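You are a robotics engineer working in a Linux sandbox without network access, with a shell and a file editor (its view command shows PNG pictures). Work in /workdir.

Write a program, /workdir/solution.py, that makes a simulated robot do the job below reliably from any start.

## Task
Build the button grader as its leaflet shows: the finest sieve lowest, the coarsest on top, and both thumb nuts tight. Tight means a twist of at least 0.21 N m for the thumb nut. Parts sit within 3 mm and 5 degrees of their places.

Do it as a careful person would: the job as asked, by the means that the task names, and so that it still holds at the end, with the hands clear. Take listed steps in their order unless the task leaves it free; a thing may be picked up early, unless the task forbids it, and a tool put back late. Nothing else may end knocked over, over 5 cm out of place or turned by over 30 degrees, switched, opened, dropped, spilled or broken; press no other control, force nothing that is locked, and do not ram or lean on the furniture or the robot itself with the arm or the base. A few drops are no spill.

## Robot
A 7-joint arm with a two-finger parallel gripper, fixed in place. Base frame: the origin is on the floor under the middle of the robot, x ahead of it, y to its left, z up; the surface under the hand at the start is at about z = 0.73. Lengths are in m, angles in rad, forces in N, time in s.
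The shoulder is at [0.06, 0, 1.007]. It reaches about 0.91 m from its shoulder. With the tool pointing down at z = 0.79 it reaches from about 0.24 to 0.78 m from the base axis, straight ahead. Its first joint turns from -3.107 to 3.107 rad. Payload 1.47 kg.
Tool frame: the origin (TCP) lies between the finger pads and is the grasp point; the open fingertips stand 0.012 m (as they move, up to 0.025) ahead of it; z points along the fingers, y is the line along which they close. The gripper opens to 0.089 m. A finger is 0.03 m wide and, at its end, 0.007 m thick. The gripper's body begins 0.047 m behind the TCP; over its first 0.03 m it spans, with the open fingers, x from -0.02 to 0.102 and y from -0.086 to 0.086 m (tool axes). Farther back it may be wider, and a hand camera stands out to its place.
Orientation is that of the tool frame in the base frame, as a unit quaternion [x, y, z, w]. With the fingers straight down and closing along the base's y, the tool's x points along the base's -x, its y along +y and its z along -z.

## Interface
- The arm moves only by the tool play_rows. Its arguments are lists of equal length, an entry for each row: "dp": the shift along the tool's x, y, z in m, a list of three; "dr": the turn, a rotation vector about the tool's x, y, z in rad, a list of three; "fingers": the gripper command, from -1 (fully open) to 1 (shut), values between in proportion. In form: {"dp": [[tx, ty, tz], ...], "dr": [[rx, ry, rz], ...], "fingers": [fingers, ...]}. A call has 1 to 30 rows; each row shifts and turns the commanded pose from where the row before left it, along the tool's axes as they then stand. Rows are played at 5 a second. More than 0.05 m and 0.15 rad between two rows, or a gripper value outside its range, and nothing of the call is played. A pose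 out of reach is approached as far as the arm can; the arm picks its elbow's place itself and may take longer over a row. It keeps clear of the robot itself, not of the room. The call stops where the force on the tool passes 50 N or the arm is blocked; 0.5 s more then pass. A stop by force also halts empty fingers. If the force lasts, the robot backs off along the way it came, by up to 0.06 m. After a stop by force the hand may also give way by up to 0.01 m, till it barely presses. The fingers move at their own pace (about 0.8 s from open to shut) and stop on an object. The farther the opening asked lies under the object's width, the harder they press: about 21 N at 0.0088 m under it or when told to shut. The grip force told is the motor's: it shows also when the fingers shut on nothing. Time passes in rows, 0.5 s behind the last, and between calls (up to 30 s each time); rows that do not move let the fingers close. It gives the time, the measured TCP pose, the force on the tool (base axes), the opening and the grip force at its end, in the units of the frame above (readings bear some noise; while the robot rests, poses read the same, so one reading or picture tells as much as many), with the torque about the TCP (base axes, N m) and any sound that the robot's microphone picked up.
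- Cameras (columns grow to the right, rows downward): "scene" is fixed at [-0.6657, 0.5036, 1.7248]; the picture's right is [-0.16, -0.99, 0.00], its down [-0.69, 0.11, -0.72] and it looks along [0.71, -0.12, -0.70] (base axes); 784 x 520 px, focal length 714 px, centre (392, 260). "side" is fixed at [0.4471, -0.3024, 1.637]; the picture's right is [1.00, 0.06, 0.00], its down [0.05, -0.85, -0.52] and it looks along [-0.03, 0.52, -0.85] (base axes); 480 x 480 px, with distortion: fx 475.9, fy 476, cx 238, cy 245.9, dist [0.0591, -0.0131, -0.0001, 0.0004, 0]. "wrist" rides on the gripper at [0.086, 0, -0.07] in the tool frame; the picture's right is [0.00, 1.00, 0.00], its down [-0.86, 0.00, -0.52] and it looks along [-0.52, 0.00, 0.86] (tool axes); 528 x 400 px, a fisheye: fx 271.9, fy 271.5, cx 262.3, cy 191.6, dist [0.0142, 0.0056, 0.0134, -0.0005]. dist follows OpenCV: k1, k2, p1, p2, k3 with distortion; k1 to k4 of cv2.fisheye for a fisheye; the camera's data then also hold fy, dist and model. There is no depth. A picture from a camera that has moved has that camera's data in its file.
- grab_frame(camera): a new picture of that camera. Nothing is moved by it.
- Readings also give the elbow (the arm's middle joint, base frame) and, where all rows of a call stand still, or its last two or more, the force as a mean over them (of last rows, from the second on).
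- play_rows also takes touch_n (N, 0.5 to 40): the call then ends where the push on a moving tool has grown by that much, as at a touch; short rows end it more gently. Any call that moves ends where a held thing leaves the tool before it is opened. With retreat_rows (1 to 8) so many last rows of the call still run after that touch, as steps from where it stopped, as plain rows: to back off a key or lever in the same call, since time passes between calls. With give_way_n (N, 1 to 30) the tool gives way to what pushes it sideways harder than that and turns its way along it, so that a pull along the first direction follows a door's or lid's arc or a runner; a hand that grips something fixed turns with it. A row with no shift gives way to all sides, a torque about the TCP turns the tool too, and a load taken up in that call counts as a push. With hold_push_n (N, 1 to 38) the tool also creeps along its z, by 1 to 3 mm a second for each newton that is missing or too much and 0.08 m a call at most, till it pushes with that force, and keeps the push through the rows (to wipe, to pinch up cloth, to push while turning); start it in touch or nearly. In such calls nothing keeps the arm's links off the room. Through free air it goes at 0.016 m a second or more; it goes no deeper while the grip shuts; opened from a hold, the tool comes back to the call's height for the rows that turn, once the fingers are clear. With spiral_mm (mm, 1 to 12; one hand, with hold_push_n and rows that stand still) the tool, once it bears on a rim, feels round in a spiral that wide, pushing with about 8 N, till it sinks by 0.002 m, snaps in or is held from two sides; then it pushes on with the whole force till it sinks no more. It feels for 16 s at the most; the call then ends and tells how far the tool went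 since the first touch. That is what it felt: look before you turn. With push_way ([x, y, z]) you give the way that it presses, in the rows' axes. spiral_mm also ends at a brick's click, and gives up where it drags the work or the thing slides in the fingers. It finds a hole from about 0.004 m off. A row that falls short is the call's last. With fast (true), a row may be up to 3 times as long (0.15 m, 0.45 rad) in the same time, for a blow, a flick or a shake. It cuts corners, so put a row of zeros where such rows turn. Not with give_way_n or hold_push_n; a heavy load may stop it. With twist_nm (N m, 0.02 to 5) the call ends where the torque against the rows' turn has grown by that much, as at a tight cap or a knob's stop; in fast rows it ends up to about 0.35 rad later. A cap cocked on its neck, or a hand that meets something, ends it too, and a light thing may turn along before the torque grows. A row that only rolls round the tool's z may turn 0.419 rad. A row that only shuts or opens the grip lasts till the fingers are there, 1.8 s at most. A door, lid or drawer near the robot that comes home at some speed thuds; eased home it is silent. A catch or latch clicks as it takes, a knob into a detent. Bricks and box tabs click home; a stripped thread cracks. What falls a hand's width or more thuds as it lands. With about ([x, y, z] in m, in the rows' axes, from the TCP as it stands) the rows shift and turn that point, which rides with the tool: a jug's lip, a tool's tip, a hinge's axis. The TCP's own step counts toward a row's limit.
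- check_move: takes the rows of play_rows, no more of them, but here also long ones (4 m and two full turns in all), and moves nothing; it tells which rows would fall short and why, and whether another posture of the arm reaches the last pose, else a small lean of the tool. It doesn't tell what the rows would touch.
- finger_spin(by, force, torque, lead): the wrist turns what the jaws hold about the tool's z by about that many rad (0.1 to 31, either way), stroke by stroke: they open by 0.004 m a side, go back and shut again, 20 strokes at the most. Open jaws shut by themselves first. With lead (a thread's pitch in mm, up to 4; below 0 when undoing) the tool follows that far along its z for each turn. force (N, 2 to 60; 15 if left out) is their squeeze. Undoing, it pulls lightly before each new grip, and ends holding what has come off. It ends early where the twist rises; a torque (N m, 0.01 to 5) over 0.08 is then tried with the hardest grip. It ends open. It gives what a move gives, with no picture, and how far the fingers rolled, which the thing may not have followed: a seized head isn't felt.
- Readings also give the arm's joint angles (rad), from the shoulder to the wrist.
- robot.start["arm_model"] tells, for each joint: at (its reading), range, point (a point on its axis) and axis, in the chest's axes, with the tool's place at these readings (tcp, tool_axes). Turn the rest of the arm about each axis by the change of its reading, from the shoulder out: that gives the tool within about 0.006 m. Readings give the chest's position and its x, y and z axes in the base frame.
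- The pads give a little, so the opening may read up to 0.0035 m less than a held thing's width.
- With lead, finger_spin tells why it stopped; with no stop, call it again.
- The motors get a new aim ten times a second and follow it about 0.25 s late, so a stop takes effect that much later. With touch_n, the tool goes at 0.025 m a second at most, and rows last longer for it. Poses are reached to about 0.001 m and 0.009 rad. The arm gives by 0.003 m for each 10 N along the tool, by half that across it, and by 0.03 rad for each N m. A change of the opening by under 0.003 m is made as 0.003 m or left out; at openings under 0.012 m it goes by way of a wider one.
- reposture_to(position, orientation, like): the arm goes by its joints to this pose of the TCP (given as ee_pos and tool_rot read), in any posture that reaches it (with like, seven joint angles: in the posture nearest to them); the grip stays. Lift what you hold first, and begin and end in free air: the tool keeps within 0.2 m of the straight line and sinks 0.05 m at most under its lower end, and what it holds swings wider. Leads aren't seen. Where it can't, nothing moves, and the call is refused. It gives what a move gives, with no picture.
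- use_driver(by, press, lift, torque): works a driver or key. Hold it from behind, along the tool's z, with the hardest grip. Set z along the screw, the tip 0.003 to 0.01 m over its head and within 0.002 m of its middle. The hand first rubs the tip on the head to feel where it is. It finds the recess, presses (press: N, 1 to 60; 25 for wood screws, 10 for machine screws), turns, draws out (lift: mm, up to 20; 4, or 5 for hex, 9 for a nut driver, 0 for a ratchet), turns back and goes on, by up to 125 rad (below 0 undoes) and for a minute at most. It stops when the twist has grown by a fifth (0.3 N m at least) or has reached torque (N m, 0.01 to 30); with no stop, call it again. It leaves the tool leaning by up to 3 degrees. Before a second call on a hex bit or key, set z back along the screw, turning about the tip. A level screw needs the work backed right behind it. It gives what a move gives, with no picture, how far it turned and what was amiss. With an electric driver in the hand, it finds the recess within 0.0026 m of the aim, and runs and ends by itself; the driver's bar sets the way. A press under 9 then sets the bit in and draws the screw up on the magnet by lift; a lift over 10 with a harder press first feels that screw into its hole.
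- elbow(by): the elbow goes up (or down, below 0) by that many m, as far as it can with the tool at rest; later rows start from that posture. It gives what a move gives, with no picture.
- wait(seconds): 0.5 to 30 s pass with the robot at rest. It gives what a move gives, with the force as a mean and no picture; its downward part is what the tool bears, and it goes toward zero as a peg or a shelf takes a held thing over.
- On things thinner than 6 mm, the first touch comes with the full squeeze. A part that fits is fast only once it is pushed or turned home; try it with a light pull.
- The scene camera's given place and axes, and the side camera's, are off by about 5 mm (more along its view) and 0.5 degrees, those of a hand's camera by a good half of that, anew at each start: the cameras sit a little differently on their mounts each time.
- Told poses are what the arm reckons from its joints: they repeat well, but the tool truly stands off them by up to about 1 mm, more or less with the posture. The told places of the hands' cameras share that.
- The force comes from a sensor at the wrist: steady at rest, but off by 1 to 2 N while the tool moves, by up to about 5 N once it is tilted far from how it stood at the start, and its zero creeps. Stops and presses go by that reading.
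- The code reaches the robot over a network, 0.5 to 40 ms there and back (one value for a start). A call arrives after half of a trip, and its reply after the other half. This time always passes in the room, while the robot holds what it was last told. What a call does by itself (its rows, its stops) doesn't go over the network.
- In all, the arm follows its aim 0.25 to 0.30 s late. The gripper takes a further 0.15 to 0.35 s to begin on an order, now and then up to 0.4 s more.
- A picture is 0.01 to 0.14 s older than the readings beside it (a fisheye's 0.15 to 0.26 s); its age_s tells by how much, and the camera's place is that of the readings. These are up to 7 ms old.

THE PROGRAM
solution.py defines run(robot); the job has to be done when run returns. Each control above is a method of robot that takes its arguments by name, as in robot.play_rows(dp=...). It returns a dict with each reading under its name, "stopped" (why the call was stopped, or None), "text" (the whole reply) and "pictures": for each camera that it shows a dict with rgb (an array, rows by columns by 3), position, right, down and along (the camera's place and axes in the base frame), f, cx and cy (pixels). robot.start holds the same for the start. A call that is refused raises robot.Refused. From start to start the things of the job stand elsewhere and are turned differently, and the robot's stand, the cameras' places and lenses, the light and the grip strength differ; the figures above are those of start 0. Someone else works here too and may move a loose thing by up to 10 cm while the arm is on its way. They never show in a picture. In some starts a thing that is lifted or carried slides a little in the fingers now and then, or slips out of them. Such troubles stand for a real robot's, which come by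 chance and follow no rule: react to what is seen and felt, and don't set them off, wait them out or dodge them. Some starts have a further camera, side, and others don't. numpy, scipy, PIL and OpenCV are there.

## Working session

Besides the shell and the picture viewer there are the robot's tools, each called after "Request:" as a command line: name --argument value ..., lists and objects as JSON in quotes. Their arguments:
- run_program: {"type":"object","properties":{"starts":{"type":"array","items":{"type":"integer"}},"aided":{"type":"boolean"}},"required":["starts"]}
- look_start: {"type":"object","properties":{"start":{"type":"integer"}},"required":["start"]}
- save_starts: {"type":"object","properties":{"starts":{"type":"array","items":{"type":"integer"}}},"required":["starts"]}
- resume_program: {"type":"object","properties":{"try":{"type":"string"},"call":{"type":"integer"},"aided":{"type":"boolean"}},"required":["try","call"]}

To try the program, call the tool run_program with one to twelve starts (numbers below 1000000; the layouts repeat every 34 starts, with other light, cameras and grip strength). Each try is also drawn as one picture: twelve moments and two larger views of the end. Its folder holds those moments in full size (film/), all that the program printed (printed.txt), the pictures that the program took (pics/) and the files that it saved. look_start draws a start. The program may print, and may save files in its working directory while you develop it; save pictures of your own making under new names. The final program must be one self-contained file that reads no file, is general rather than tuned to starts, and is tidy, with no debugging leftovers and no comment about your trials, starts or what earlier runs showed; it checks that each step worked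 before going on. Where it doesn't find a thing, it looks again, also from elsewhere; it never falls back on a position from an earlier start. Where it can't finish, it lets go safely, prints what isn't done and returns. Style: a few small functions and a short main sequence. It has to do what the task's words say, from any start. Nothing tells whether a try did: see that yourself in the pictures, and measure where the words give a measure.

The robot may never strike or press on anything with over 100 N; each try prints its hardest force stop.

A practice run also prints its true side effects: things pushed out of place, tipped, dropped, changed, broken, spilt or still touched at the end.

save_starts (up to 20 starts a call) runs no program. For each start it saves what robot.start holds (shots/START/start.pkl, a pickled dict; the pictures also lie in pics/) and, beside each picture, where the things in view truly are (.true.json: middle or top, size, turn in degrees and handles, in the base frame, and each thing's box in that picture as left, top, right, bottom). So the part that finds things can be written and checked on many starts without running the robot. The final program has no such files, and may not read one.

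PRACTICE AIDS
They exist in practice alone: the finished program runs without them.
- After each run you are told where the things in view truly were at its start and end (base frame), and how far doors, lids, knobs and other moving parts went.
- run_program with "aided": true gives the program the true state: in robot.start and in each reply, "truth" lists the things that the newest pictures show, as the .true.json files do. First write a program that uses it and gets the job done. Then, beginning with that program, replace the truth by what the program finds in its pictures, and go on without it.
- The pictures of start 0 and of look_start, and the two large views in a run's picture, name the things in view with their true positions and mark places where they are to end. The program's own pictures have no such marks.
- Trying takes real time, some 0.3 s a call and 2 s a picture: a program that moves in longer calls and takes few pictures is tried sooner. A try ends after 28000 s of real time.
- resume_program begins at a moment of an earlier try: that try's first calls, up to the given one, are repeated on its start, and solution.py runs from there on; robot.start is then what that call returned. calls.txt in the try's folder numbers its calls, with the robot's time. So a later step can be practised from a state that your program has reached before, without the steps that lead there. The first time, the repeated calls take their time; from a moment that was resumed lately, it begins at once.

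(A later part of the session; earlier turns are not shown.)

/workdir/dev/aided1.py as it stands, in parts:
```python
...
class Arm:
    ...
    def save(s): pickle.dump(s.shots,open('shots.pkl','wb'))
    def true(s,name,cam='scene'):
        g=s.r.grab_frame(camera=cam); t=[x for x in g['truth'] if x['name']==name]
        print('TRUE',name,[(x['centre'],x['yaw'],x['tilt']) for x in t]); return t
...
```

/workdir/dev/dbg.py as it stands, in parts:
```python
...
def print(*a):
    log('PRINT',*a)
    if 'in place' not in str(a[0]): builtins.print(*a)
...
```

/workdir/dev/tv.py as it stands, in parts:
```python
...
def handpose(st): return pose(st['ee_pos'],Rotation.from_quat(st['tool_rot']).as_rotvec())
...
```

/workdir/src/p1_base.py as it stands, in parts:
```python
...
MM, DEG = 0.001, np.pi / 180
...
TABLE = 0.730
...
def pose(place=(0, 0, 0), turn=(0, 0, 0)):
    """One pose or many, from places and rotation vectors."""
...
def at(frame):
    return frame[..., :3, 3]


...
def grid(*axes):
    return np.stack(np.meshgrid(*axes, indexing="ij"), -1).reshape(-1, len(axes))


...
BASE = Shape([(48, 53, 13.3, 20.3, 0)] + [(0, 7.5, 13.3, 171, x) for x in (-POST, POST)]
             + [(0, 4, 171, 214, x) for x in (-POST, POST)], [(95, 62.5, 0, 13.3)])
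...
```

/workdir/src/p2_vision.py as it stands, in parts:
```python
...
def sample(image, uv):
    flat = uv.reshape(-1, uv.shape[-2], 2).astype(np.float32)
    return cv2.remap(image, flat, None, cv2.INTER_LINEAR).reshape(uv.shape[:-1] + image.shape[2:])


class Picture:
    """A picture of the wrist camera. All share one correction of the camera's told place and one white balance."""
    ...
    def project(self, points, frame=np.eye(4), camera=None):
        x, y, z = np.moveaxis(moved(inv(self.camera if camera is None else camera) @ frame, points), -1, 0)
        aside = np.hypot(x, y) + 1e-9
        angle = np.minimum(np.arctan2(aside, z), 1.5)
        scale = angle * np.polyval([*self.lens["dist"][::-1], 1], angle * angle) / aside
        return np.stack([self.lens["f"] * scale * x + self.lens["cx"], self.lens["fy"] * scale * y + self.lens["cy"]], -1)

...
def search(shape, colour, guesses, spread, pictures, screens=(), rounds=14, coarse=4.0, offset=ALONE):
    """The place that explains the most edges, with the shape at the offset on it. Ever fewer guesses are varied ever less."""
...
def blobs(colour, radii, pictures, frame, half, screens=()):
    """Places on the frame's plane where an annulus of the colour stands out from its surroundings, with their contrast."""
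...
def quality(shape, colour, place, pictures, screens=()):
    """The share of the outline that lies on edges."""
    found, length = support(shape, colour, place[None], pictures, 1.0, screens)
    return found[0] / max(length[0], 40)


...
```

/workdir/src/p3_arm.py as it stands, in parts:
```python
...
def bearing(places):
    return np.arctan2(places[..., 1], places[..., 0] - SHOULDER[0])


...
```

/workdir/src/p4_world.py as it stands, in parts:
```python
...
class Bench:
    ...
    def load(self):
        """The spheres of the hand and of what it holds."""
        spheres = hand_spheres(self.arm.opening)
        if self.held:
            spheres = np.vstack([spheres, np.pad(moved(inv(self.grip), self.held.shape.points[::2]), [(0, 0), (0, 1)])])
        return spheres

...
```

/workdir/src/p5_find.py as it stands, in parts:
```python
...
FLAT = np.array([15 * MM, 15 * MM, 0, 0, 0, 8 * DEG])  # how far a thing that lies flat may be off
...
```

```bash
cd /workdir/dev; cat dbg.py tv.py tw.py lg.sh ed.py build.py mkres.py; ls; ls ../runs | tail -30
```

```text
import pickle,time,sys,traceback,builtins
np.set_printoptions(suppress=True,linewidth=220,precision=1)
SHOTS=[]; TAG=['']; TRUTH={'last':[]}; CALLS=[0]; BENCH=[None]; T0=time.process_time()
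def vec(T): return np.r_[at(T)/MM,Rotation.from_matrix(T[:3,:3]).as_rotvec()/DEG]
def log(*a):
    with open('log.txt','a') as f: builtins.print(f"[c{CALLS[0]} p{len(SHOTS)} cpu{time.process_time()-T0:.0f}]",*a,file=f)
def print(*a):
    log('PRINT',*a)
    if 'in place' not in str(a[0]): builtins.print(*a)
def _picture(self):
    g=self.robot.grab_frame(camera='wrist'); g['tag']=TAG[0] or sys._getframe(1).f_code.co_name; g['state']={k:v for k,v in self.state.items() if k not in('pictures','truth')}
    g['fix']=Picture.correction; g['balance']=Picture.balance; b=BENCH[0]
    if b: g['world']={'things':[(t.name,t.pose,t.placed) for t in [b.base,b.board,b.leaflet,*b.rests,*b.parts]],'held':b.held.name if b.held else None,'grip':b.grip}
    with open('shots.pkl','ab') as f: pickle.dump(g,f)
    SHOTS.append(g['tag'])
    p=Picture(g['pictures']['wrist'],self.hand,self.opening); p.truth=g.get('truth',[]); p.number=len(SHOTS)-1; TRUTH['last']=p.truth
    return p
Arm.picture=_picture
class Spy:
    def __init__(s,r): s.r=r; s.start=r.start; s.Refused=r.Refused
    def __getattr__(s,n):
        f=getattr(s.r,n)
        def g(**k):
            o=f(**k); CALLS[0]+=1
            if n=='check_move':
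                if o.get('would fall short'): log('  short',str(o.get('would fall short'))[:150])
            elif n!='grab_frame' and (o.get('stopped') or k.get('touch_n',6)!=6 or 'hold_push_n' in k or n!='play_rows' or 'twist_nm' in k):
                log('  ',n[:4],k.get('touch_n',''),'stop:',str(o.get('stopped')).replace('the force on the tool changed by as much as was asked','TOUCH').split('; the commanded')[0].replace('stopped in ',''),'pos',np.array(o['ee_pos'])/MM,'F',np.array(o['ft_force']),'Mz %.3f'%o['moment'][2],'w %.1f'%(o['width']/MM),'t',o['time_s'],o.get('sound',''))
            return o
        return g
def tname(p): return {'cover':'sieve cover','base':'grader base'}.get(p.name,'spacer collar' if p.shape is COLLAR else 'thumb nut' if p.shape is NUT else p.name)
def err(part,T):
    if T is None: return 'None'
    xs=[x for x in TRUTH['last'] if x['name']==tname(part)]
    s=f"at {at(T)/MM} tilt {tilt(T)/DEG:.1f} yaw {np.arctan2(level(T)[1,0],level(T)[0,0])/DEG:.1f}"
    if not xs: return s
    x=min(xs,key=lambda x:norm(at(T)-x['centre']))
    return s+f" | err {(at(T)-x['centre'])/MM} ttilt {x.get('tilt')} tyaw {x['yaw']}"
def spy(name,after):
    f=globals().get(name)
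    if f is None: return
    def g(*a,**k):
        try: r=f(*a,**k)
        except Trouble as e: log(name,'TROUBLE',e); raise
        log(name,after(r,*a)); return r
    globals()[name]=g
def _held(b): return f"{b.held.name} {err(b.held,b.arm.hand@inv(b.grip))} part-in-hand {vec(pose(at(inv(b.grip))))[:3]} lean {180-tilt(b.grip)/DEG:.1f} w {b.arm.opening/MM:.1f}"
def _off(b,p):
    return '' if p.pose is None else vec(inv(b.base.pose@p.seat)@p.pose)
spy('calibrate',lambda r,b:f"fix {vec(Picture.correction)} leaflet {b.leaflet.pose is not None}")
spy('survey',lambda r,b,*a:'\n'+'\n'.join(f"      {p.name} {err(p,p.pose)}" for p in b.parts if not p.placed))
spy('examine',lambda r,b,p,*a:f"{p.name} {err(p,p.pose)}")
spy('close_on',lambda r,b,*a:_held(b)+f" hand lean {180-tilt(b.arm.hand)/DEG:.0f}")
spy('measure_grip',lambda r,b,*a:_held(b))
spy('find_grader',lambda r,b,*a:err(b.base,b.base.pose))
spy('confirm',lambda r,b,p,*a:f"{p.name} {r} off {_off(b,p)} {err(p,p.pose)}")
spy('set_down',lambda r,*a:''); spy('lower',lambda r,*a:''); spy('tighten',lambda r,*a:''); spy('recover',lambda r,*a:'')
spy('label_turn',lambda r,*a:r)
_q=quality
def quality(shape,colour,*a,**k):
    r=_q(shape,colour,*a,**k); log('     q',sys._getframe(1).f_code.co_name,colour,'%.2f'%r); return r
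_Bench=Bench
def Bench(robot): BENCH[0]=_Bench(robot); return BENCH[0]
_run=run
def run(robot):
    try: _run(Spy(robot))
    except Exception: log(traceback.format_exc()); builtins.print(traceback.format_exc()[-900:])
    b=BENCH[0]; builtins.print('placed',sum(p.placed for p in b.parts),'calls',CALLS[0],'pics',len(SHOTS),'cpu %.0f'%(time.process_time()-T0),'t',b.arm.state['time_s'])
import sys,pickle,time,glob,json
exec(open('/workdir/src/p1_base.py').read()); exec(open('/workdir/src/p2_vision.py').read())
from mont import mont
np.set_printoptions(suppress=True,linewidth=220,precision=2)
def handpose(st): return pose(st['ee_pos'],Rotation.from_quat(st['tool_rot']).as_rotvec())
def shots(run):
    out=[]
    with open(f'/workdir/runs/{run}/shots.pkl','rb') as f:
        while True:
            try: x=pickle.load(f)
            except EOFError: return out
            out+= x if isinstance(x,list) else [x]
def load(run):
    out=[]
    for s in shots(run):
        if 'wrist' not in s['pictures']: continue
        p=Picture(s['pictures']['wrist'],handpose(s['state']),s['state']['width']); p.tag=s.get('tag'); p.truth=s.get('truth',[]); p.raw=s; out.append(p)
    return out
def tpose(x): return pose(x['centre'],Z*x['yaw']*DEG)
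def draw(p,items,c=None,half=60,zoom=4,screens=()):
    im=np.clip(p.lens['rgb'][:,:,::-1]*1.25,0,255).astype(np.uint8); o=np.zeros(2)
    im=(im*(0.6+0.4*p.free[...,None])).astype(np.uint8)
    if c is not None:
        o=np.round(p.project(np.array([c]))[0])-half; M=np.float32([[1,0,-o[0]],[0,1,-o[1]]]); im=cv2.warpAffine(im,M,(2*half,2*half))
    im=cv2.resize(im,None,fx=zoom,fy=zoom,interpolation=cv2.INTER_CUBIC)
    for shape,T in items:
        _,uv,n,l=(a[0] for a in p.trace(shape,T[None],screens))
        for q,k in zip(uv[l>0],n[l>0]):
            q=(q-o+.5)*zoom-.5; t=k[::-1]*[1,-1]*2
            cv2.line(im,tuple(np.int32((q-t)*16)),tuple(np.int32((q+t)*16)),(255,0,255),1,cv2.LINE_AA,4)
    return im
def vec(T): return np.r_[at(T)/MM,Rotation.from_matrix(T[:3,:3]).as_rotvec()/DEG]
RUNS=['010_start%d'%s for s in (22,26,23,24,10,13)]
FLAT=np.array([15*MM,15*MM,0,0,0,8*DEG])
def find_truth(P,name):
    for p in P:
        for x in p.truth:
            if x['name']==name: return x
def calib(P,cal=None):
    Picture.correction=np.eye(4)
    x=find_truth(P,'grader base'); T=pose(np.array(x['centre'])*[1,1,0]+Z*.739,Z*x['yaw']*DEG)
    cal=cal or [p for p in P if p.tag in('cal','over')]
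    for reach in (6,3,2,1.5): T=polish([(BASE,np.eye(4))],T,FLAT,cal,reach=reach,calibrate=True)
    return T
import collections
class Resid:
    def __init__(s): s.A=collections.defaultdict(list)
    def add(s,shape,T,pics,screens=(),reach=1.5):
        for p in pics:
            pts,uv,n,l=(a[0] for a in p.trace(shape,T[None],screens)); ok=l>.3
            if not ok.any(): continue
            nf=len(shape.points); miss,tr=edge_offsets(p,uv[ok],n[ok],reach)
            for i,m,t in zip(np.flatnonzero(ok),miss,tr):
                q=pts[i]; key=None
                for bore,rad,z0,z1,x in shape.tubes:
                    r=np.hypot(q[0]-x,q[1])
                    if min(abs(r-bore),abs(r-rad))<1e-5 and z0-1e-6<=q[2]<=z1+1e-6: key=('c',round(r/MM,1),round(q[2]/MM,1) if i<nf else 'side'); out=np.array([q[0]-x,q[1],0])/r
                if key is None:
                    st=np.abs(shape.steps[i]).argmax()
                    if st==2: continue
                    key=('box','xy'[1-st],round(q[2]/MM,1)); out=np.eye(3)[1-st]*np.sign(q[1-st])
                J=(p.project(np.array([q+out*MM,q+Z*MM]),T)-uv[i])@n[i]
                s.A[key].append([*J,m,t])
    def show(s):
        for k in sorted(s.A,key=str):
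            a=np.array(s.A[k]); x=np.zeros(2)
            for _ in range(8):
                w=a[:,3]/(1+((a[:,2]-a[:,:2]@x)/.5)**2)**2; x=np.linalg.solve((a[:,:2].T*w)@a[:,:2]+np.eye(2)*.5,(a[:,:2].T*w)@a[:,2])
            print(k,'n',len(a),'trust',a[:,3].mean().round(2),'dr,dz',x,'sd',np.sqrt(np.sum(a[:,3]*(a[:,2]-a[:,:2]@x)**2)/a[:,3].sum()).round(2))
KIND={'catch pan':(PAN,'white'),'spacer collar':(COLLAR,'white'),'thumb nut':(NUT,'brass'),'sieve cover':(COVER,'black'),'clamp bar':(BAR,None),**{c+' sieve':(SIEVE,c) for c in('blue','green','yellow','orange','red')}}
def balance(P,T):
    p=[p for p in P if p.tag=='cal'][2]; g=moved(T,grid(np.arange(-.4,.4,.02),np.arange(-.2,.1,.02),[0])); uv=p.project(g)[None]
    ref=np.median(sample(p.rgb,uv)[sample(p.free,uv)>.5],0); Picture.balance=ref.mean()/ref
def tilt(T): return np.degrees(np.arccos(np.clip(T[2,2],-1,1)))
def groups(P):
    out=[]
    for p in P:
        if p.tag in KIND:
            xs=[x for x in p.truth if x['name']==p.tag]
            if not xs: continue
            x=min(xs,key=lambda x:norm(p.project(np.array([x['centre']]))[0]-[262,130])+1000*abs(norm((at(p.camera)-x['centre'])[:2])-.1))
            if out and out[-1][0]['centre']==x['centre']: out[-1][1].append(p)
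            else: out.append((x,[p]))
    return out
from tv import *
_t=tilt
for f in sorted(glob.glob('/workdir/src/p[3-9]*.py')): exec(open(f).read())
class Fake:
    def __init__(s,st): s.start=st
    Refused=KeyError
    def check_move(s,**k): return {}
NAME={'cover':'sieve cover'}
def tname(p): return NAME.get(p.name,'spacer collar' if p.shape is COLLAR else 'thumb nut' if p.shape is NUT else p.name)
def offline(run):
    P=load(run); b=Bench(Fake(P[0].raw['state'])); pics=[p for p in P if p.tag in('cal','over','calibrate','overview')]
    if len(pics)>7 and run<'012': pics=pics[:2]+pics[3:]
    pics=pics[:7]; it=iter(pics); Picture.correction=np.eye(4)
    x=find_truth(P,'grader base'); b.base.pose=pose(np.array(x['centre'])*[1,1,0]+Z*.739,Z*x['yaw']*DEG)
    g=globals(); old=g['travel']; g['travel']=lambda *a:0; b.arm.picture=lambda:next(it)
    ov=calibrate(b); g['travel']=old
    return P,b,ov
def restore(p):
    """A bench as it was when the picture was taken."""
    s=p.raw; b=Bench(Fake(s['state'])); Picture.correction=s['fix']; Picture.balance=s['balance']
    for t,(n,T,pl) in zip([b.base,b.board,b.leaflet,*b.rests,*b.parts],s['world']['things']):
        t.pose,t.placed=T,pl
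        if n==s['world']['held']: b.held=t
    b.grip=s['world']['grip']; return b
def part(b,name): return [p for p in b.parts if name in p.name][0]
def truth_of(pics,name,near):
    xs=[x for p in pics for x in p.truth if x['name']==name]
    return min(xs,key=lambda x:norm(np.array(x['centre'])-near)) if xs else None
#!/bin/bash
# lg.sh RUN [pattern-from] : condensed log
grep -v "find_grader\|label_turn\|recover\|in place\|     q " /workdir/runs/$1/log.txt | sed 's/  */ /g; s/\[ /[/g' | cut -c1-${W:-190} | awk -v p="${2:-.}" '$0~p{f=1} f' | head -${N:-70}
import sys
def sub(f,a,b):
    p='/workdir/src/'+f; import glob; p=glob.glob(p+'*')[0]; s=open(p).read()
    assert s.count(a)==1,(f,s.count(a),a[:60])
    open(p,'w').write(s.replace(a,b))
def func(f,name,new):
    import glob,re
    p=glob.glob('/workdir/src/'+f+'*')[0]; s=open(p).read()
    m=re.search(r'^def '+name+r'\(.*?(?=^\S|\Z)',s,re.S|re.M); assert m,name
    tail='\n\n' if new else ''
    open(p,'w').write(s[:m.start()]+(new.strip('\n')+'\n' if new else '')+tail+s[m.end():])
import sys,glob
parts=sorted(glob.glob('/workdir/src/p[0-9]*.py'))
s=''.join(open(p).read() for p in parts)
for extra in sys.argv[1:]: s+='\n\n'+open(extra).read()
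open('/workdir/solution.py','w').write(s.rstrip()+'\n')
print(len(s.splitlines()),'lines')
"""mkres.py RUN PIC body.py : solution.py that restores the bench as it was at that picture and runs body(bench)."""
import sys,subprocess
from tv import *
run,k,body=sys.argv[1],int(sys.argv[2]),sys.argv[3]
s=shots(run)[k]; L=lambda T:None if T is None else np.array(T).tolist()
w=s['world']
open('res_tmp.py','w').write(f'''
def restored(robot):
    b=Bench(robot); Picture.correction=np.array({L(s['fix'])}); Picture.balance=np.float32({L(s['balance'])})
    for t,(n,T,pl) in zip([b.base,b.board,b.leaflet,*b.rests,*b.parts],{[(n,L(T),pl) for n,T,pl in w['things']]}):
        t.pose,t.placed=None if T is None else np.array(T),pl
        if n=={w['held']!r}: b.held=t; b.arm.fingers=1.0; b.grip=np.array({L(w['grip'])})
    return b
'''+open(body).read()+'''
def run(robot): body(restored(robot))
''')
subprocess.run(['python','build.py','res_tmp.py','dbg.py'])
a.png
aided1.py
all.txt
b.png
b1.py
b2.py
b3.py
build.py
c.png
c1.py
dbg.py
e1.py
ed.py
fix0.npy
g1.py
g1b.py
g2.py
g3.py
gather.py
geo.py
joints.pkl
lab.pkl
lg.sh
lib0.py
lib1.py
mkres.py
mont.py
probe.py
q1.py
q2.py
q3.py
q4.py
q5.py
q6.py
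q7.py
q8.py
q9.py
r1.py
r2.py
r3.py
r4.py
r5.py
r6.py
r7.py
r8.py
r9.py
res_tmp.py
s1.py
s2.py
s3.py
sc0.png
sc12.png
sc18.png
sc24.png
sc30.png
sc6.png
sets.py
stats.py
t1.py
t2.py
t3.py
t4.py
t5.py
t6.py
tv.py
tw.py
v1.py
v2.py
v3.py
v4.py
v5.py
x1.py
x2.py
x3.py
021_start2
022_start11
022_start19
022_start20
022_start60
023_start19
024_start11
025_start11
026_start105
026_start106
026_start111
026_start116
026_start123
026_start124
026_start134
026_start60
027_start11
028_start11
029_start11
030_start60
031_start112
031_start117
031_start125
031_start127
031_start129
031_start130
031_start131
031_start132
031_start135
031_start94
```

```bash
cd /workdir/dev; cat ../runs/031_start131/log.txt | cut -c1-200 | head -60; cat mont.py; python - <<'E'
from tw import *
P=load('031_start131')
ims=[p.lens['rgb'][:,:,::-1] for p in P[:6]]
cv2.imwrite('a.png',np.vstack([np.hstack(ims[:3]),np.hstack(ims[3:6])]))
for p in P[:6]:
    x=[x for x in p.truth if x['name']=='grader base']
    print(p.tag,at(p.camera),x and (x[0]['centre'],x[0]['yaw']))
E
```

```text
[c3 p0 cpu0]    repo  stop: None pos [ 457.9  -72.7 1100.3] F [ 0.1 -0.1  0.2] Mz 0.000 w 88.8 t 5.8 
[c5 p1 cpu2]      q find_base None 0.29
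[c7 p2 cpu4]      q find_base None 0.41
[c9 p3 cpu6]      q find_base None 0.34
[c11 p4 cpu8]      q find_base None 0.41
[c13 p5 cpu10]      q find_base None 0.24
[c13 p5 cpu10] PRINT the base isn't to be seen; looking again
[c16 p5 cpu10]    repo  stop: None pos [ 217.3  371.9 1100.4] F [ 0.4 -0.4  0.2] Mz 0.020 w 88.8 t 42.1 
[c18 p6 cpu12]      q find_base None 0.22
[c20 p7 cpu15]      q find_base None 0.28
[c22 p8 cpu17]      q find_base None 0.23
[c24 p9 cpu19]      q find_base None 0.24
[c24 p9 cpu19] PRINT the base isn't to be seen; looking again
[c27 p9 cpu20]    repo  stop: None pos [ 395.9 -167.7 1099.7] F [-0.4 -0.6  0.3] Mz 0.040 w 88.8 t 66.2 
[c29 p10 cpu22]      q find_base None 0.28
[c31 p11 cpu24]      q find_base None 0.31
[c33 p12 cpu26]      q find_base None 0.25
[c35 p13 cpu29]      q find_base None 0.27
[c35 p13 cpu29] PRINT the base isn't to be seen; looking again
[c39 p14 cpu31]      q find_base None 0.28
[c41 p15 cpu33]      q find_base None 0.32
[c43 p16 cpu35]      q find_base None 0.25
[c45 p17 cpu37]      q find_base None 0.29
[c47 p18 cpu39]      q find_base None 0.29
[c47 p18 cpu39] PRINT the base isn't to be seen; looking again
[c47 p18 cpu39] PRINT Stopped, as the grader's base isn't to be found. Not done: catch pan, blue sieve, green sieve, yellow sieve, orange sieve, red sieve, cover, clamp bar, right collar, left collar,
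import cv2, numpy as np, sys
def mont(files, cols, out, scale=1.0, labels=None):
    ims=[cv2.imread(f) if isinstance(f,str) else f for f in files]
    h=max(i.shape[0] for i in ims if i is not None); w=max(i.shape[1] for i in ims if i is not None)
    rows=(len(ims)+cols-1)//cols
    M=np.zeros((rows*h,cols*w,3),np.uint8)
    for k,i in enumerate(ims):
        if i is None: continue
        M[k//cols*h:k//cols*h+i.shape[0],k%cols*w:k%cols*w+i.shape[1]]=i
        if labels: cv2.putText(M,str(labels[k]),(k%cols*w+5,k//cols*h+20),0,0.7,(0,0,255),2)
    if scale!=1: M=cv2.resize(M,None,fx=scale,fy=scale,interpolation=cv2.INTER_AREA if scale<1 else cv2.INTER_CUBIC)
    cv2.imwrite(out,M)
find_base [ 0.47 -0.09  1.2 ] []
find_base [ 0.34 -0.34  1.2 ] []
find_base [0.44 0.2  1.2 ] ([0.46, 0.318, 0.846], -45.0)
find_base [ 0.08 -0.47  1.2 ] []
find_base [0.24 0.41 1.2 ] ([0.46, 0.318, 0.846], -45.0)
find_base [0.07 0.48 1.2 ] []
```

View /workdir/dev/a.png

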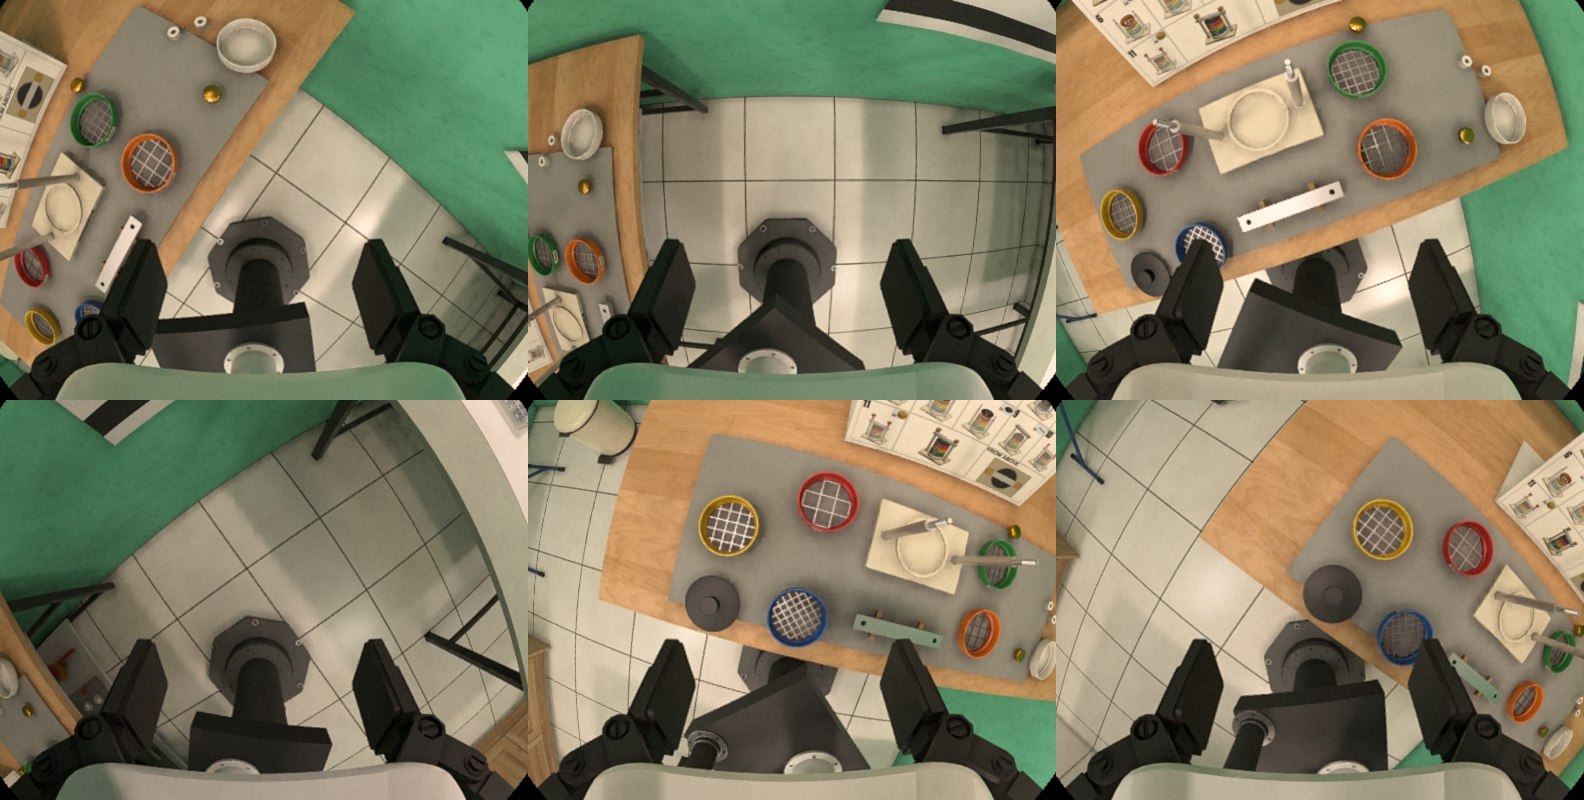

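```bash
cd /workdir/dev; cat > u1.py <<'E'
from tw import *
P=load('031_start131')
for p in P:
    x=[x for x in p.truth if x['name']=='grader base']
    if not x: continue
    x=x[0]; T=pose(np.array(x['centre'])*[1,1,0]+Z*.739,Z*x['yaw']*DEG)
    uv=p.project(np.array([[0.06,0.05,0.0133],[-.06,-.05,.0133],[0,0,.0133]]),T)
    rgb=sample(p.rgb,uv[None])[0]; usual=float(np.median(p.rgb.min(2)[p.free>0]))
    spots=blobs("white",(0,0.08),[p],pose(Z*(TABLE+.022)),(.8,.8))[:10]
    F=search(BASE,None,[T],FLAT,[p])
    print(p.tag,uv[2],rgb[0],'sat',(1-rgb.min(1)/rgb.max(1)),'rel',rgb.min(1)/usual,'n',len(spots),'near',[ (k,round(c,2)) for k,(c,s) in enumerate(spots) if norm((s-at(T))[:2])<.05],'q',quality(BASE,None,F,[p]).round(2))
E
python u1.py; ls ../shots | wc -l; ls ../shots | head -40 | tr '\n' ' '
```

```text
find_base [205.43 119.6 ] [231.22 203.97 167.95] sat [0.27 0.28 0.29] rel [1.7  1.77 1.75] n 10 near [] q 0.58
find_base [396.66 148.21] [234.03 207.29 163.34] sat [0.3 0.3 0.3] rel [1.51 1.48 1.56] n 4 near [] q 0.5
find_base [332.87 124.86] [225.48 199.44 158.02] sat [0.3  0.29 0.29] rel [1.62 1.63 1.66] n 8 near [] q 0.58
find_base [140.2  143.93] [218.8  194.11 154.65] sat [0.29 0.29 0.29] rel [1.67 1.68 1.73] n 9 near [] q 0.63
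find_base [144.93 140.62] [211.75 186.14 148.4 ] sat [0.3 0.3 0.3] rel [1.66 1.63 1.72] n 9 near [] q 0.64
find_base [397.76 152.58] [229.09 201.36 159.59] sat [0.3  0.3  0.31] rel [1.5  1.41 1.51] n 7 near [] q 0.48
find_base [208.95 120.59] [220.1  193.96 152.27] sat [0.31 0.29 0.3 ] rel [1.65 1.67 1.7 ] n 10 near [] q 0.58
40
0 1 10 11 12 13 14 15 16 17 18 19 2 20 21 22 23 24 25 26 27 28 29 3 30 31 32 33 34022 4 5 500011 56 6 60 7 777777 8 9 999999 
```

Request:
save_starts --starts '[200,201,202,203,204,205,206,207,208,209,210,211,212,213,214,215,216,217,218,219]'

```text
shots/200: start.pkl, pics/000_scene.true.json, pics/000_wrist.true.json, pics/000_side.true.json
shots/201: start.pkl, pics/000_scene.true.json, pics/000_wrist.true.json, pics/000_side.true.json
shots/202: start.pkl, pics/000_scene.true.json, pics/000_wrist.true.json, pics/000_side.true.json
shots/203: start.pkl, pics/000_scene.true.json, pics/000_wrist.true.json, pics/000_side.true.json
shots/204: start.pkl, pics/000_scene.true.json, pics/000_wrist.true.json, pics/000_side.true.json
shots/205: start.pkl, pics/000_scene.true.json, pics/000_wrist.true.json, pics/000_side.true.json
shots/206: start.pkl, pics/000_scene.true.json, pics/000_wrist.true.json, pics/000_side.true.json
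shots/207: start.pkl, pics/000_scene.true.json, pics/000_wrist.true.json, pics/000_side.true.json
shots/208: start.pkl, pics/000_scene.true.json, pics/000_wrist.true.json, pics/000_side.true.json
shots/209: start.pkl, pics/000_scene.true.json, pics/000_wrist.true.json, pics/000_side.true.json
shots/210: start.pkl, pics/000_scene.true.json, pics/000_wrist.true.json, pics/000_side.true.json
shots/211: start.pkl, pics/000_scene.true.json, pics/000_wrist.true.json, pics/000_side.true.json
shots/212: start.pkl, pics/000_scene.true.json, pics/000_wrist.true.json, pics/000_side.true.json
shots/213: start.pkl, pics/000_scene.true.json, pics/000_wrist.true.json, pics/000_side.true.json
shots/214: start.pkl, pics/000_scene.true.json, pics/000_wrist.true.json, pics/000_side.true.json
shots/215: start.pkl, pics/000_scene.true.json, pics/000_wrist.true.json, pics/000_side.true.json
shots/216: start.pkl, pics/000_scene.true.json, pics/000_wrist.true.json, pics/000_side.true.json
shots/217: start.pkl, pics/000_scene.true.json, pics/000_wrist.true.json, pics/000_side.true.json
shots/218: start.pkl, pics/000_scene.true.json, pics/000_wrist.true.json, pics/000_side.true.json
shots/219: start.pkl, pics/000_scene.true.json, pics/000_wrist.true.json, pics/000_side.true.json
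```

Request:
save_starts --starts '[220,221,222,223,224,225,226,227,228,229,230,231,232,233,234,235,236,237,238,239]'

```text
shots/220: start.pkl, pics/000_scene.true.json, pics/000_wrist.true.json, pics/000_side.true.json
shots/221: start.pkl, pics/000_scene.true.json, pics/000_wrist.true.json, pics/000_side.true.json
shots/222: start.pkl, pics/000_scene.true.json, pics/000_wrist.true.json, pics/000_side.true.json
shots/223: start.pkl, pics/000_scene.true.json, pics/000_wrist.true.json, pics/000_side.true.json
shots/224: start.pkl, pics/000_scene.true.json, pics/000_wrist.true.json, pics/000_side.true.json
shots/225: start.pkl, pics/000_scene.true.json, pics/000_wrist.true.json, pics/000_side.true.json
shots/226: start.pkl, pics/000_scene.true.json, pics/000_wrist.true.json, pics/000_side.true.json
shots/227: start.pkl, pics/000_scene.true.json, pics/000_wrist.true.json, pics/000_side.true.json
shots/228: start.pkl, pics/000_scene.true.json, pics/000_wrist.true.json, pics/000_side.true.json
shots/229: start.pkl, pics/000_scene.true.json, pics/000_wrist.true.json, pics/000_side.true.json
shots/230: start.pkl, pics/000_scene.true.json, pics/000_wrist.true.json, pics/000_side.true.json
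shots/231: start.pkl, pics/000_scene.true.json, pics/000_wrist.true.json, pics/000_side.true.json
shots/232: start.pkl, pics/000_scene.true.json, pics/000_wrist.true.json, pics/000_side.true.json
shots/233: start.pkl, pics/000_scene.true.json, pics/000_wrist.true.json, pics/000_side.true.json
shots/234: start.pkl, pics/000_scene.true.json, pics/000_wrist.true.json, pics/000_side.true.json
shots/235: start.pkl, pics/000_scene.true.json, pics/000_wrist.true.json, pics/000_side.true.json
shots/236: start.pkl, pics/000_scene.true.json, pics/000_wrist.true.json, pics/000_side.true.json
shots/237: start.pkl, pics/000_scene.true.json, pics/000_wrist.true.json, pics/000_side.true.json
shots/238: start.pkl, pics/000_scene.true.json, pics/000_wrist.true.json, pics/000_side.true.json
shots/239: start.pkl, pics/000_scene.true.json, pics/000_wrist.true.json, pics/000_side.true.json
```

Request:
save_starts --starts '[240,241,242,243,244,245,246,247,248,249,250,251,252,253,254,255,256,257,258,259]'

```text
shots/240: start.pkl, pics/000_scene.true.json, pics/000_wrist.true.json, pics/000_side.true.json
shots/241: start.pkl, pics/000_scene.true.json, pics/000_wrist.true.json, pics/000_side.true.json
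shots/242: start.pkl, pics/000_scene.true.json, pics/000_wrist.true.json, pics/000_side.true.json
shots/243: start.pkl, pics/000_scene.true.json, pics/000_wrist.true.json, pics/000_side.true.json
shots/244: start.pkl, pics/000_scene.true.json, pics/000_wrist.true.json, pics/000_side.true.json
shots/245: start.pkl, pics/000_scene.true.json, pics/000_wrist.true.json, pics/000_side.true.json
shots/246: start.pkl, pics/000_scene.true.json, pics/000_wrist.true.json, pics/000_side.true.json
shots/247: start.pkl, pics/000_scene.true.json, pics/000_wrist.true.json, pics/000_side.true.json
shots/248: start.pkl, pics/000_scene.true.json, pics/000_wrist.true.json, pics/000_side.true.json
shots/249: start.pkl, pics/000_scene.true.json, pics/000_wrist.true.json, pics/000_side.true.json
shots/250: start.pkl, pics/000_scene.true.json, pics/000_wrist.true.json, pics/000_side.true.json
shots/251: start.pkl, pics/000_scene.true.json, pics/000_wrist.true.json, pics/000_side.true.json
shots/252: start.pkl, pics/000_scene.true.json, pics/000_wrist.true.json, pics/000_side.true.json
shots/253: start.pkl, pics/000_scene.true.json, pics/000_wrist.true.json, pics/000_side.true.json
shots/254: start.pkl, pics/000_scene.true.json, pics/000_wrist.true.json, pics/000_side.true.json
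shots/255: start.pkl, pics/000_scene.true.json, pics/000_wrist.true.json, pics/000_side.true.json
shots/256: start.pkl, pics/000_scene.true.json, pics/000_wrist.true.json, pics/000_side.true.json
shots/257: start.pkl, pics/000_scene.true.json, pics/000_wrist.true.json, pics/000_side.true.json
shots/258: start.pkl, pics/000_scene.true.json, pics/000_wrist.true.json, pics/000_side.true.json
shots/259: start.pkl, pics/000_scene.true.json, pics/000_wrist.true.json, pics/000_side.true.json
```

Request:
save_starts --starts '[260,261,262,263,264,265,266,267,268,269,270,271,272,273,274,275,276,277,278,279]'

```text
shots/260: start.pkl, pics/000_scene.true.json, pics/000_wrist.true.json, pics/000_side.true.json
shots/261: start.pkl, pics/000_scene.true.json, pics/000_wrist.true.json, pics/000_side.true.json
shots/262: start.pkl, pics/000_scene.true.json, pics/000_wrist.true.json, pics/000_side.true.json
shots/263: start.pkl, pics/000_scene.true.json, pics/000_wrist.true.json, pics/000_side.true.json
shots/264: start.pkl, pics/000_scene.true.json, pics/000_wrist.true.json, pics/000_side.true.json
shots/265: start.pkl, pics/000_scene.true.json, pics/000_wrist.true.json, pics/000_side.true.json
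shots/266: start.pkl, pics/000_scene.true.json, pics/000_wrist.true.json, pics/000_side.true.json
shots/267: start.pkl, pics/000_scene.true.json, pics/000_wrist.true.json, pics/000_side.true.json
shots/268: start.pkl, pics/000_scene.true.json, pics/000_wrist.true.json, pics/000_side.true.json
shots/269: start.pkl, pics/000_scene.true.json, pics/000_wrist.true.json, pics/000_side.true.json
shots/270: start.pkl, pics/000_scene.true.json, pics/000_wrist.true.json, pics/000_side.true.json
shots/271: start.pkl, pics/000_scene.true.json, pics/000_wrist.true.json, pics/000_side.true.json
shots/272: start.pkl, pics/000_scene.true.json, pics/000_wrist.true.json, pics/000_side.true.json
shots/273: start.pkl, pics/000_scene.true.json, pics/000_wrist.true.json, pics/000_side.true.json
shots/274: start.pkl, pics/000_scene.true.json, pics/000_wrist.true.json, pics/000_side.true.json
shots/275: start.pkl, pics/000_scene.true.json, pics/000_wrist.true.json, pics/000_side.true.json
shots/276: start.pkl, pics/000_scene.true.json, pics/000_wrist.true.json, pics/000_side.true.json
shots/277: start.pkl, pics/000_scene.true.json, pics/000_wrist.true.json, pics/000_side.true.json
shots/278: start.pkl, pics/000_scene.true.json, pics/000_wrist.true.json, pics/000_side.true.json
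shots/279: start.pkl, pics/000_scene.true.json, pics/000_wrist.true.json, pics/000_side.true.json
```

```bash
cd /workdir/dev; cat > u2.py <<'E'
from tw import *
import os
rows=[]
for d in sorted(os.listdir('../shots'),key=int):
    st=pickle.load(open(f'../shots/{d}/start.pkl','rb'))
    p=Picture(st['pictures']['wrist'],handpose(st),st['width'])
    tr=json.load(open(f'../shots/{d}/pics/000_scene.true.json'))
    tr=tr if isinstance(tr,list) else tr.get('things',tr)
    x=[x for x in tr if x['name']=='grader base']
    raw=st['pictures']['wrist']['rgb'].astype(np.float32)
    g=raw.mean(2); noise=np.median(abs(cv2.Laplacian(g,-1,ksize=1)))/0.6745/np.sqrt(20)
    hous=np.median(raw[375:395,200:330].reshape(-1,3),0)
    gx=np.hypot(cv2.Sobel(g,-1,1,0),cv2.Sobel(g,-1,0,1)); gb=cv2.GaussianBlur(g,(0,0),2); gbx=np.hypot(cv2.Sobel(gb,-1,1,0),cv2.Sobel(gb,-1,0,1))
    m=gbx>np.percentile(gbx,99); sharp=np.percentile(gx[m],80)/np.percentile(gbx[m],80)
    board=np.full(3,np.nan); base=np.full(3,np.nan)
    if x:
        x=x[0]; T=pose(np.array(x['centre'])*[1,1,0]+Z*.739,Z*x['yaw']*DEG)
        uv=p.project(grid(np.arange(-.35,.35,.02),np.arange(-.19,.09,.02),[0]),T)[None]; ok=sample(p.free,uv)[0]>.5
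        if ok.sum()>60: board=np.median(sample(p.rgb,uv)[0][ok],0)
        uv=p.project(grid(np.arange(-.09,.09,.01),np.arange(-.055,.06,.01),[0.013]),T)[None]; ok=sample(p.free,uv)[0]>.5
        if ok.sum()>30: base=np.median(sample(p.rgb,uv)[0][ok],0)
    rows.append((int(d),noise,sharp,np.median(g),*board,*base,(raw.max(2)>=254).mean(),p.lens['f']))
R=np.array(rows); np.save('light.npy',R)
def show(name,v,k=6):
    ok=np.flatnonzero(~np.isnan(v)); o=ok[np.argsort(v[ok])]
    print(name,'n',len(ok),'low',[(int(R[i,0]),round(v[i],2)) for i in o[:k]],'med',round(np.median(v[ok]),2),'high',[(int(R[i,0]),round(v[i],2)) for i in o[-k:]])
show('noise',R[:,1]); show('sharp',R[:,2]); show('bright',R[:,3]); show('board',R[:,4:7].mean(1)); show('R/B',R[:,4]/R[:,6]); show('G',R[:,5]*2/(R[:,4]+R[:,6])); show('base',R[:,7:10].mean(1)); show('base/board',R[:,7:10].min(1)/R[:,4:7].min(1)); show('clip',R[:,10]); show('f',R[:,11])
E
python u2.py 2>&1 | sed 's/np.float64//g'
```

```text
noise n 120 low [(1, (0.55)), (226, (0.66)), (273, (0.66)), (224, (0.66)), (247, (0.66)), (274, (0.66))] med 1.11 high [(252, (1.88)), (240, (1.88)), (231, (1.88)), (12, (1.99)), (222, (1.99)), (225, (2.1))]
sharp n 120 low [(25, (1.64)), (223, (1.76)), (269, (1.76)), (7, (1.77)), (224, (1.79)), (277, (1.79))] med 2.19 high [(14, (2.58)), (246, (2.59)), (4, (2.6)), (27, (2.64)), (243, (2.69)), (213, (2.71))]
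bright n 120 low [(245, (85.33)), (270, (91.33)), (16, (95.0)), (203, (96.33)), (777777, (96.67)), (204, (98.33))] med 115.83 high [(234, (143.67)), (200, (144.33)), (29, (146.33)), (215, (148.33)), (9, (150.0)), (205, (152.0))]
board n 86 low [(224, (91.18)), (777777, (91.53)), (5, (94.02)), (245, (96.14)), (255, (101.36)), (257, (101.53))] med 118.68 high [(30, (141.92)), (249, (145.77)), (9, (145.98)), (225, (147.2)), (29, (147.71)), (230, (157.9))]
R/B n 86 low [(225, (0.88)), (249, (0.9)), (231, (0.93)), (236, (0.94)), (204, (0.94)), (227, (0.94))] med 1.04 high [(14, (1.14)), (244, (1.17)), (237, (1.18)), (13, (1.19)), (777777, (1.2)), (3, (1.23))]
G n 86 low [(269, (1.0)), (31, (1.0)), (227, (1.0)), (253, (1.0)), (207, (1.0)), (33, (1.0))] med 1.02 high [(10, (1.05)), (233, (1.05)), (213, (1.05)), (212, (1.06)), (13, (1.06)), (254, (1.06))]
base n 86 low [(777777, (129.02)), (255, (132.94)), (245, (141.03)), (224, (142.31)), (257, (143.87)), (252, (148.98))] med 178.51 high [(271, (216.38)), (215, (216.59)), (29, (219.54)), (276, (220.39)), (225, (225.68)), (230, (227.0))]
base/board n 86 low [(255, (1.22)), (223, (1.25)), (56, (1.31)), (21, (1.32)), (252, (1.32)), (257, (1.33))] med 1.45 high [(209, (1.55)), (207, (1.56)), (3, (1.56)), (216, (1.57)), (500011, (1.58)), (225, (1.63))]
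clip n 120 low [(0, (0.0)), (1, (0.0)), (6, (0.0)), (5, (0.0)), (7, (0.0)), (11, (0.0))] med 0.0 high [(271, (0.02)), (29, (0.02)), (225, (0.02)), (230, (0.03)), (215, (0.04)), (205, (0.07))]
f n 120 low [(0, (271.9)), (1, (271.9)), (2, (271.9)), (3, (271.9)), (4, (271.9)), (5, (271.9))] med 271.9 high [(278, (271.9)), (279, (271.9)), (34022, (271.9)), (500011, (271.9)), (777777, (271.9)), (999999, (271.9))]
```

```bash
cd /workdir/dev; cat > u3.py <<'E'
from tw import *
import os
out=[]
for d in range(34):
    st=pickle.load(open(f'../shots/{d}/start.pkl','rb'))
    tr=[x for c in ('scene','wrist','side') if os.path.exists(f'../shots/{d}/pics/000_{c}.true.json') for x in (lambda t:t if isinstance(t,list) else t['things'])(json.load(open(f'../shots/{d}/pics/000_{c}.true.json')))]
    x=[x for x in tr if x['name']=='grader base'][0]; c=np.array(x['centre'])
    out.append(f"{d}: b{bearing(c)/DEG:.0f} r{norm(c[:2]):.2f} y{x['yaw']:.0f} a{bearing(np.array(st['ee_pos']))/DEG:.0f}")
print(' | '.join(out))
out=[]
for d in range(200,280):
    st=pickle.load(open(f'../shots/{d}/start.pkl','rb'))
    tr=[x for c in ('scene','wrist','side') if os.path.exists(f'../shots/{d}/pics/000_{c}.true.json') for x in (lambda t:t if isinstance(t,list) else t['things'])(json.load(open(f'../shots/{d}/pics/000_{c}.true.json')))]
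    x=[x for x in tr if x['name']=='grader base'][0]; c=np.array(x['centre'])
    out.append((d%34,round(bearing(c)/DEG),round(bearing(np.array(st['ee_pos']))/DEG),round(st['ee_pos'][2],2)))
print(sorted(out)[:24])
E
python u3.py; grep -h "q find_base" ../runs/02[1-6]*/log.txt ../runs/031*/log.txt | awk '{print $NF}' | tr '\n' ' '
```

```text
0.54 0.52 0.62 0.58 0.59 0.60 0.54 0.64 0.54 0.54 0.53 0.56 0.58 0.60 0.58 0.53 0.53 0.50 0.29 0.41 0.34 0.41 0.24 0.22 0.28 0.23 0.24 0.28 0.31 0.25 0.27 0.28 0.32 0.25 0.29 0.29 0.50 0.55 0.54 Traceback (most recent call last):
  File "/workdir/dev/u3.py", line 7, in <module>
    x=[x for x in tr if x['name']=='grader base'][0]; c=np.array(x['centre'])
      ~~~~~~~~~~~~~~~~~~~~~~~~~~~~~~~~~~~~~~~~~~~^^^
IndexError: list index out of range
```

```bash
cd /workdir/dev; cat > u3.py <<'E'
from tw import *
import os,collections
L=collections.defaultdict(list)
for d in sorted(map(int,os.listdir('../shots'))):
    st=pickle.load(open(f'../shots/{d}/start.pkl','rb'))
    tr=[x for c in ('scene','wrist','side') if os.path.exists(f'../shots/{d}/pics/000_{c}.true.json') for x in (lambda t:t if isinstance(t,list) else t['things'])(json.load(open(f'../shots/{d}/pics/000_{c}.true.json')))]
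    x=[x for x in tr if x['name']=='grader base']
    if x:
        x=x[0]; c=np.array(x['centre']); L[d%34].append((round(bearing(c)/DEG),round(norm(c[:2]),2),round(bearing(np.array(st['ee_pos']))/DEG),round(st['ee_pos'][2],2)))
for k in sorted(L): print(k,*[tuple(map(float,t)) for t in sorted(set(L[k]))][:3])
E
python u3.py
```

```text
0 (50.0, 0.55, 38.0, 1.07) (50.0, 0.55, 78.0, 1.08)
1 (44.0, 0.65, 17.0, 1.03)
2 (44.0, 0.65, 32.0, 1.0) (44.0, 0.65, 54.0, 1.04)
3 (38.0, 0.56, 12.0, 1.07) (38.0, 0.56, 32.0, 1.04) (38.0, 0.56, 69.0, 1.02)
4 (44.0, 0.55, 39.0, 1.0) (44.0, 0.55, 84.0, 1.05)
5 (-6.0, 0.5, -14.0, 1.02) (-6.0, 0.5, 6.0, 1.07) (-6.0, 0.5, 34.0, 1.05)
6 (49.0, 0.6, 38.0, 1.05) (49.0, 0.6, 66.0, 1.04)
7 (44.0, 0.6, 12.0, 1.03) (44.0, 0.6, 24.0, 1.0) (44.0, 0.6, 75.0, 1.05)
8 (44.0, 0.65, 30.0, 1.01)
9 (50.0, 0.55, 12.0, 1.02) (50.0, 0.55, 58.0, 1.0) (50.0, 0.55, 62.0, 1.02)
10 (-13.0, 0.51, -31.0, 1.0) (-13.0, 0.51, 32.0, 1.02)
11 (40.0, 0.66, 10.0, 1.01) (40.0, 0.66, 42.0, 1.05)
12 (38.0, 0.56, 19.0, 1.05) (38.0, 0.56, 56.0, 1.02) (38.0, 0.56, 59.0, 1.04)
13 (-56.0, 0.5, -84.0, 1.09) (-56.0, 0.5, -71.0, 1.01) (-56.0, 0.5, -48.0, 1.05)
14 (38.0, 0.56, 26.0, 1.08) (38.0, 0.56, 50.0, 1.01) (38.0, 0.56, 61.0, 1.08)
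15 (50.0, 0.55, 10.0, 1.07) (50.0, 0.55, 60.0, 1.01)
16 (-17.0, 0.57, -12.0, 1.03)
17 (33.0, 0.57, -9.0, 1.02) (33.0, 0.57, 47.0, 1.02) (33.0, 0.57, 56.0, 1.07)
18 (40.0, 0.66, 17.0, 1.01) (40.0, 0.66, 47.0, 1.08) (40.0, 0.66, 73.0, 1.02)
19 (6.0, 0.5, 36.0, 1.01) (6.0, 0.5, 53.0, 1.0)
20 (-6.0, 0.55, -35.0, 1.0) (-6.0, 0.55, 11.0, 1.05) (-6.0, 0.55, 29.0, 1.07)
21 (50.0, 0.55, 21.0, 1.06) (50.0, 0.55, 44.0, 1.1) (50.0, 0.55, 93.0, 1.04)
22 (50.0, 0.55, 8.0, 1.05) (50.0, 0.55, 35.0, 1.06) (50.0, 0.55, 39.0, 1.03)
23 (54.0, 0.6, 30.0, 1.07) (54.0, 0.6, 60.0, 1.04)
24 (40.0, 0.66, 68.0, 1.05)
25 (39.0, 0.61, 19.0, 1.02) (39.0, 0.61, 40.0, 1.02) (39.0, 0.61, 52.0, 1.04)
26 (33.0, 0.57, -4.0, 1.06) (33.0, 0.57, 19.0, 1.0) (33.0, 0.57, 63.0, 1.05)
27 (50.0, 0.55, 18.0, 1.08) (50.0, 0.55, 47.0, 1.05) (50.0, 0.55, 63.0, 1.04)
28 (44.0, 0.6, 8.0, 1.01) (44.0, 0.6, 32.0, 1.06)
29 (38.0, 0.56, 9.0, 1.02) (38.0, 0.56, 77.0, 1.06)
30 (35.0, 0.67, 20.0, 1.03) (35.0, 0.67, 22.0, 1.04)
31 (44.0, 0.65, 30.0, 1.07) (44.0, 0.65, 60.0, 1.08) (44.0, 0.65, 65.0, 1.05)
32 (44.0, 0.55, 26.0, 1.0) (44.0, 0.55, 26.0, 1.01)
33 (40.0, 0.66, 28.0, 1.0) (40.0, 0.66, 40.0, 1.1) (40.0, 0.66, 68.0, 1.1)
```

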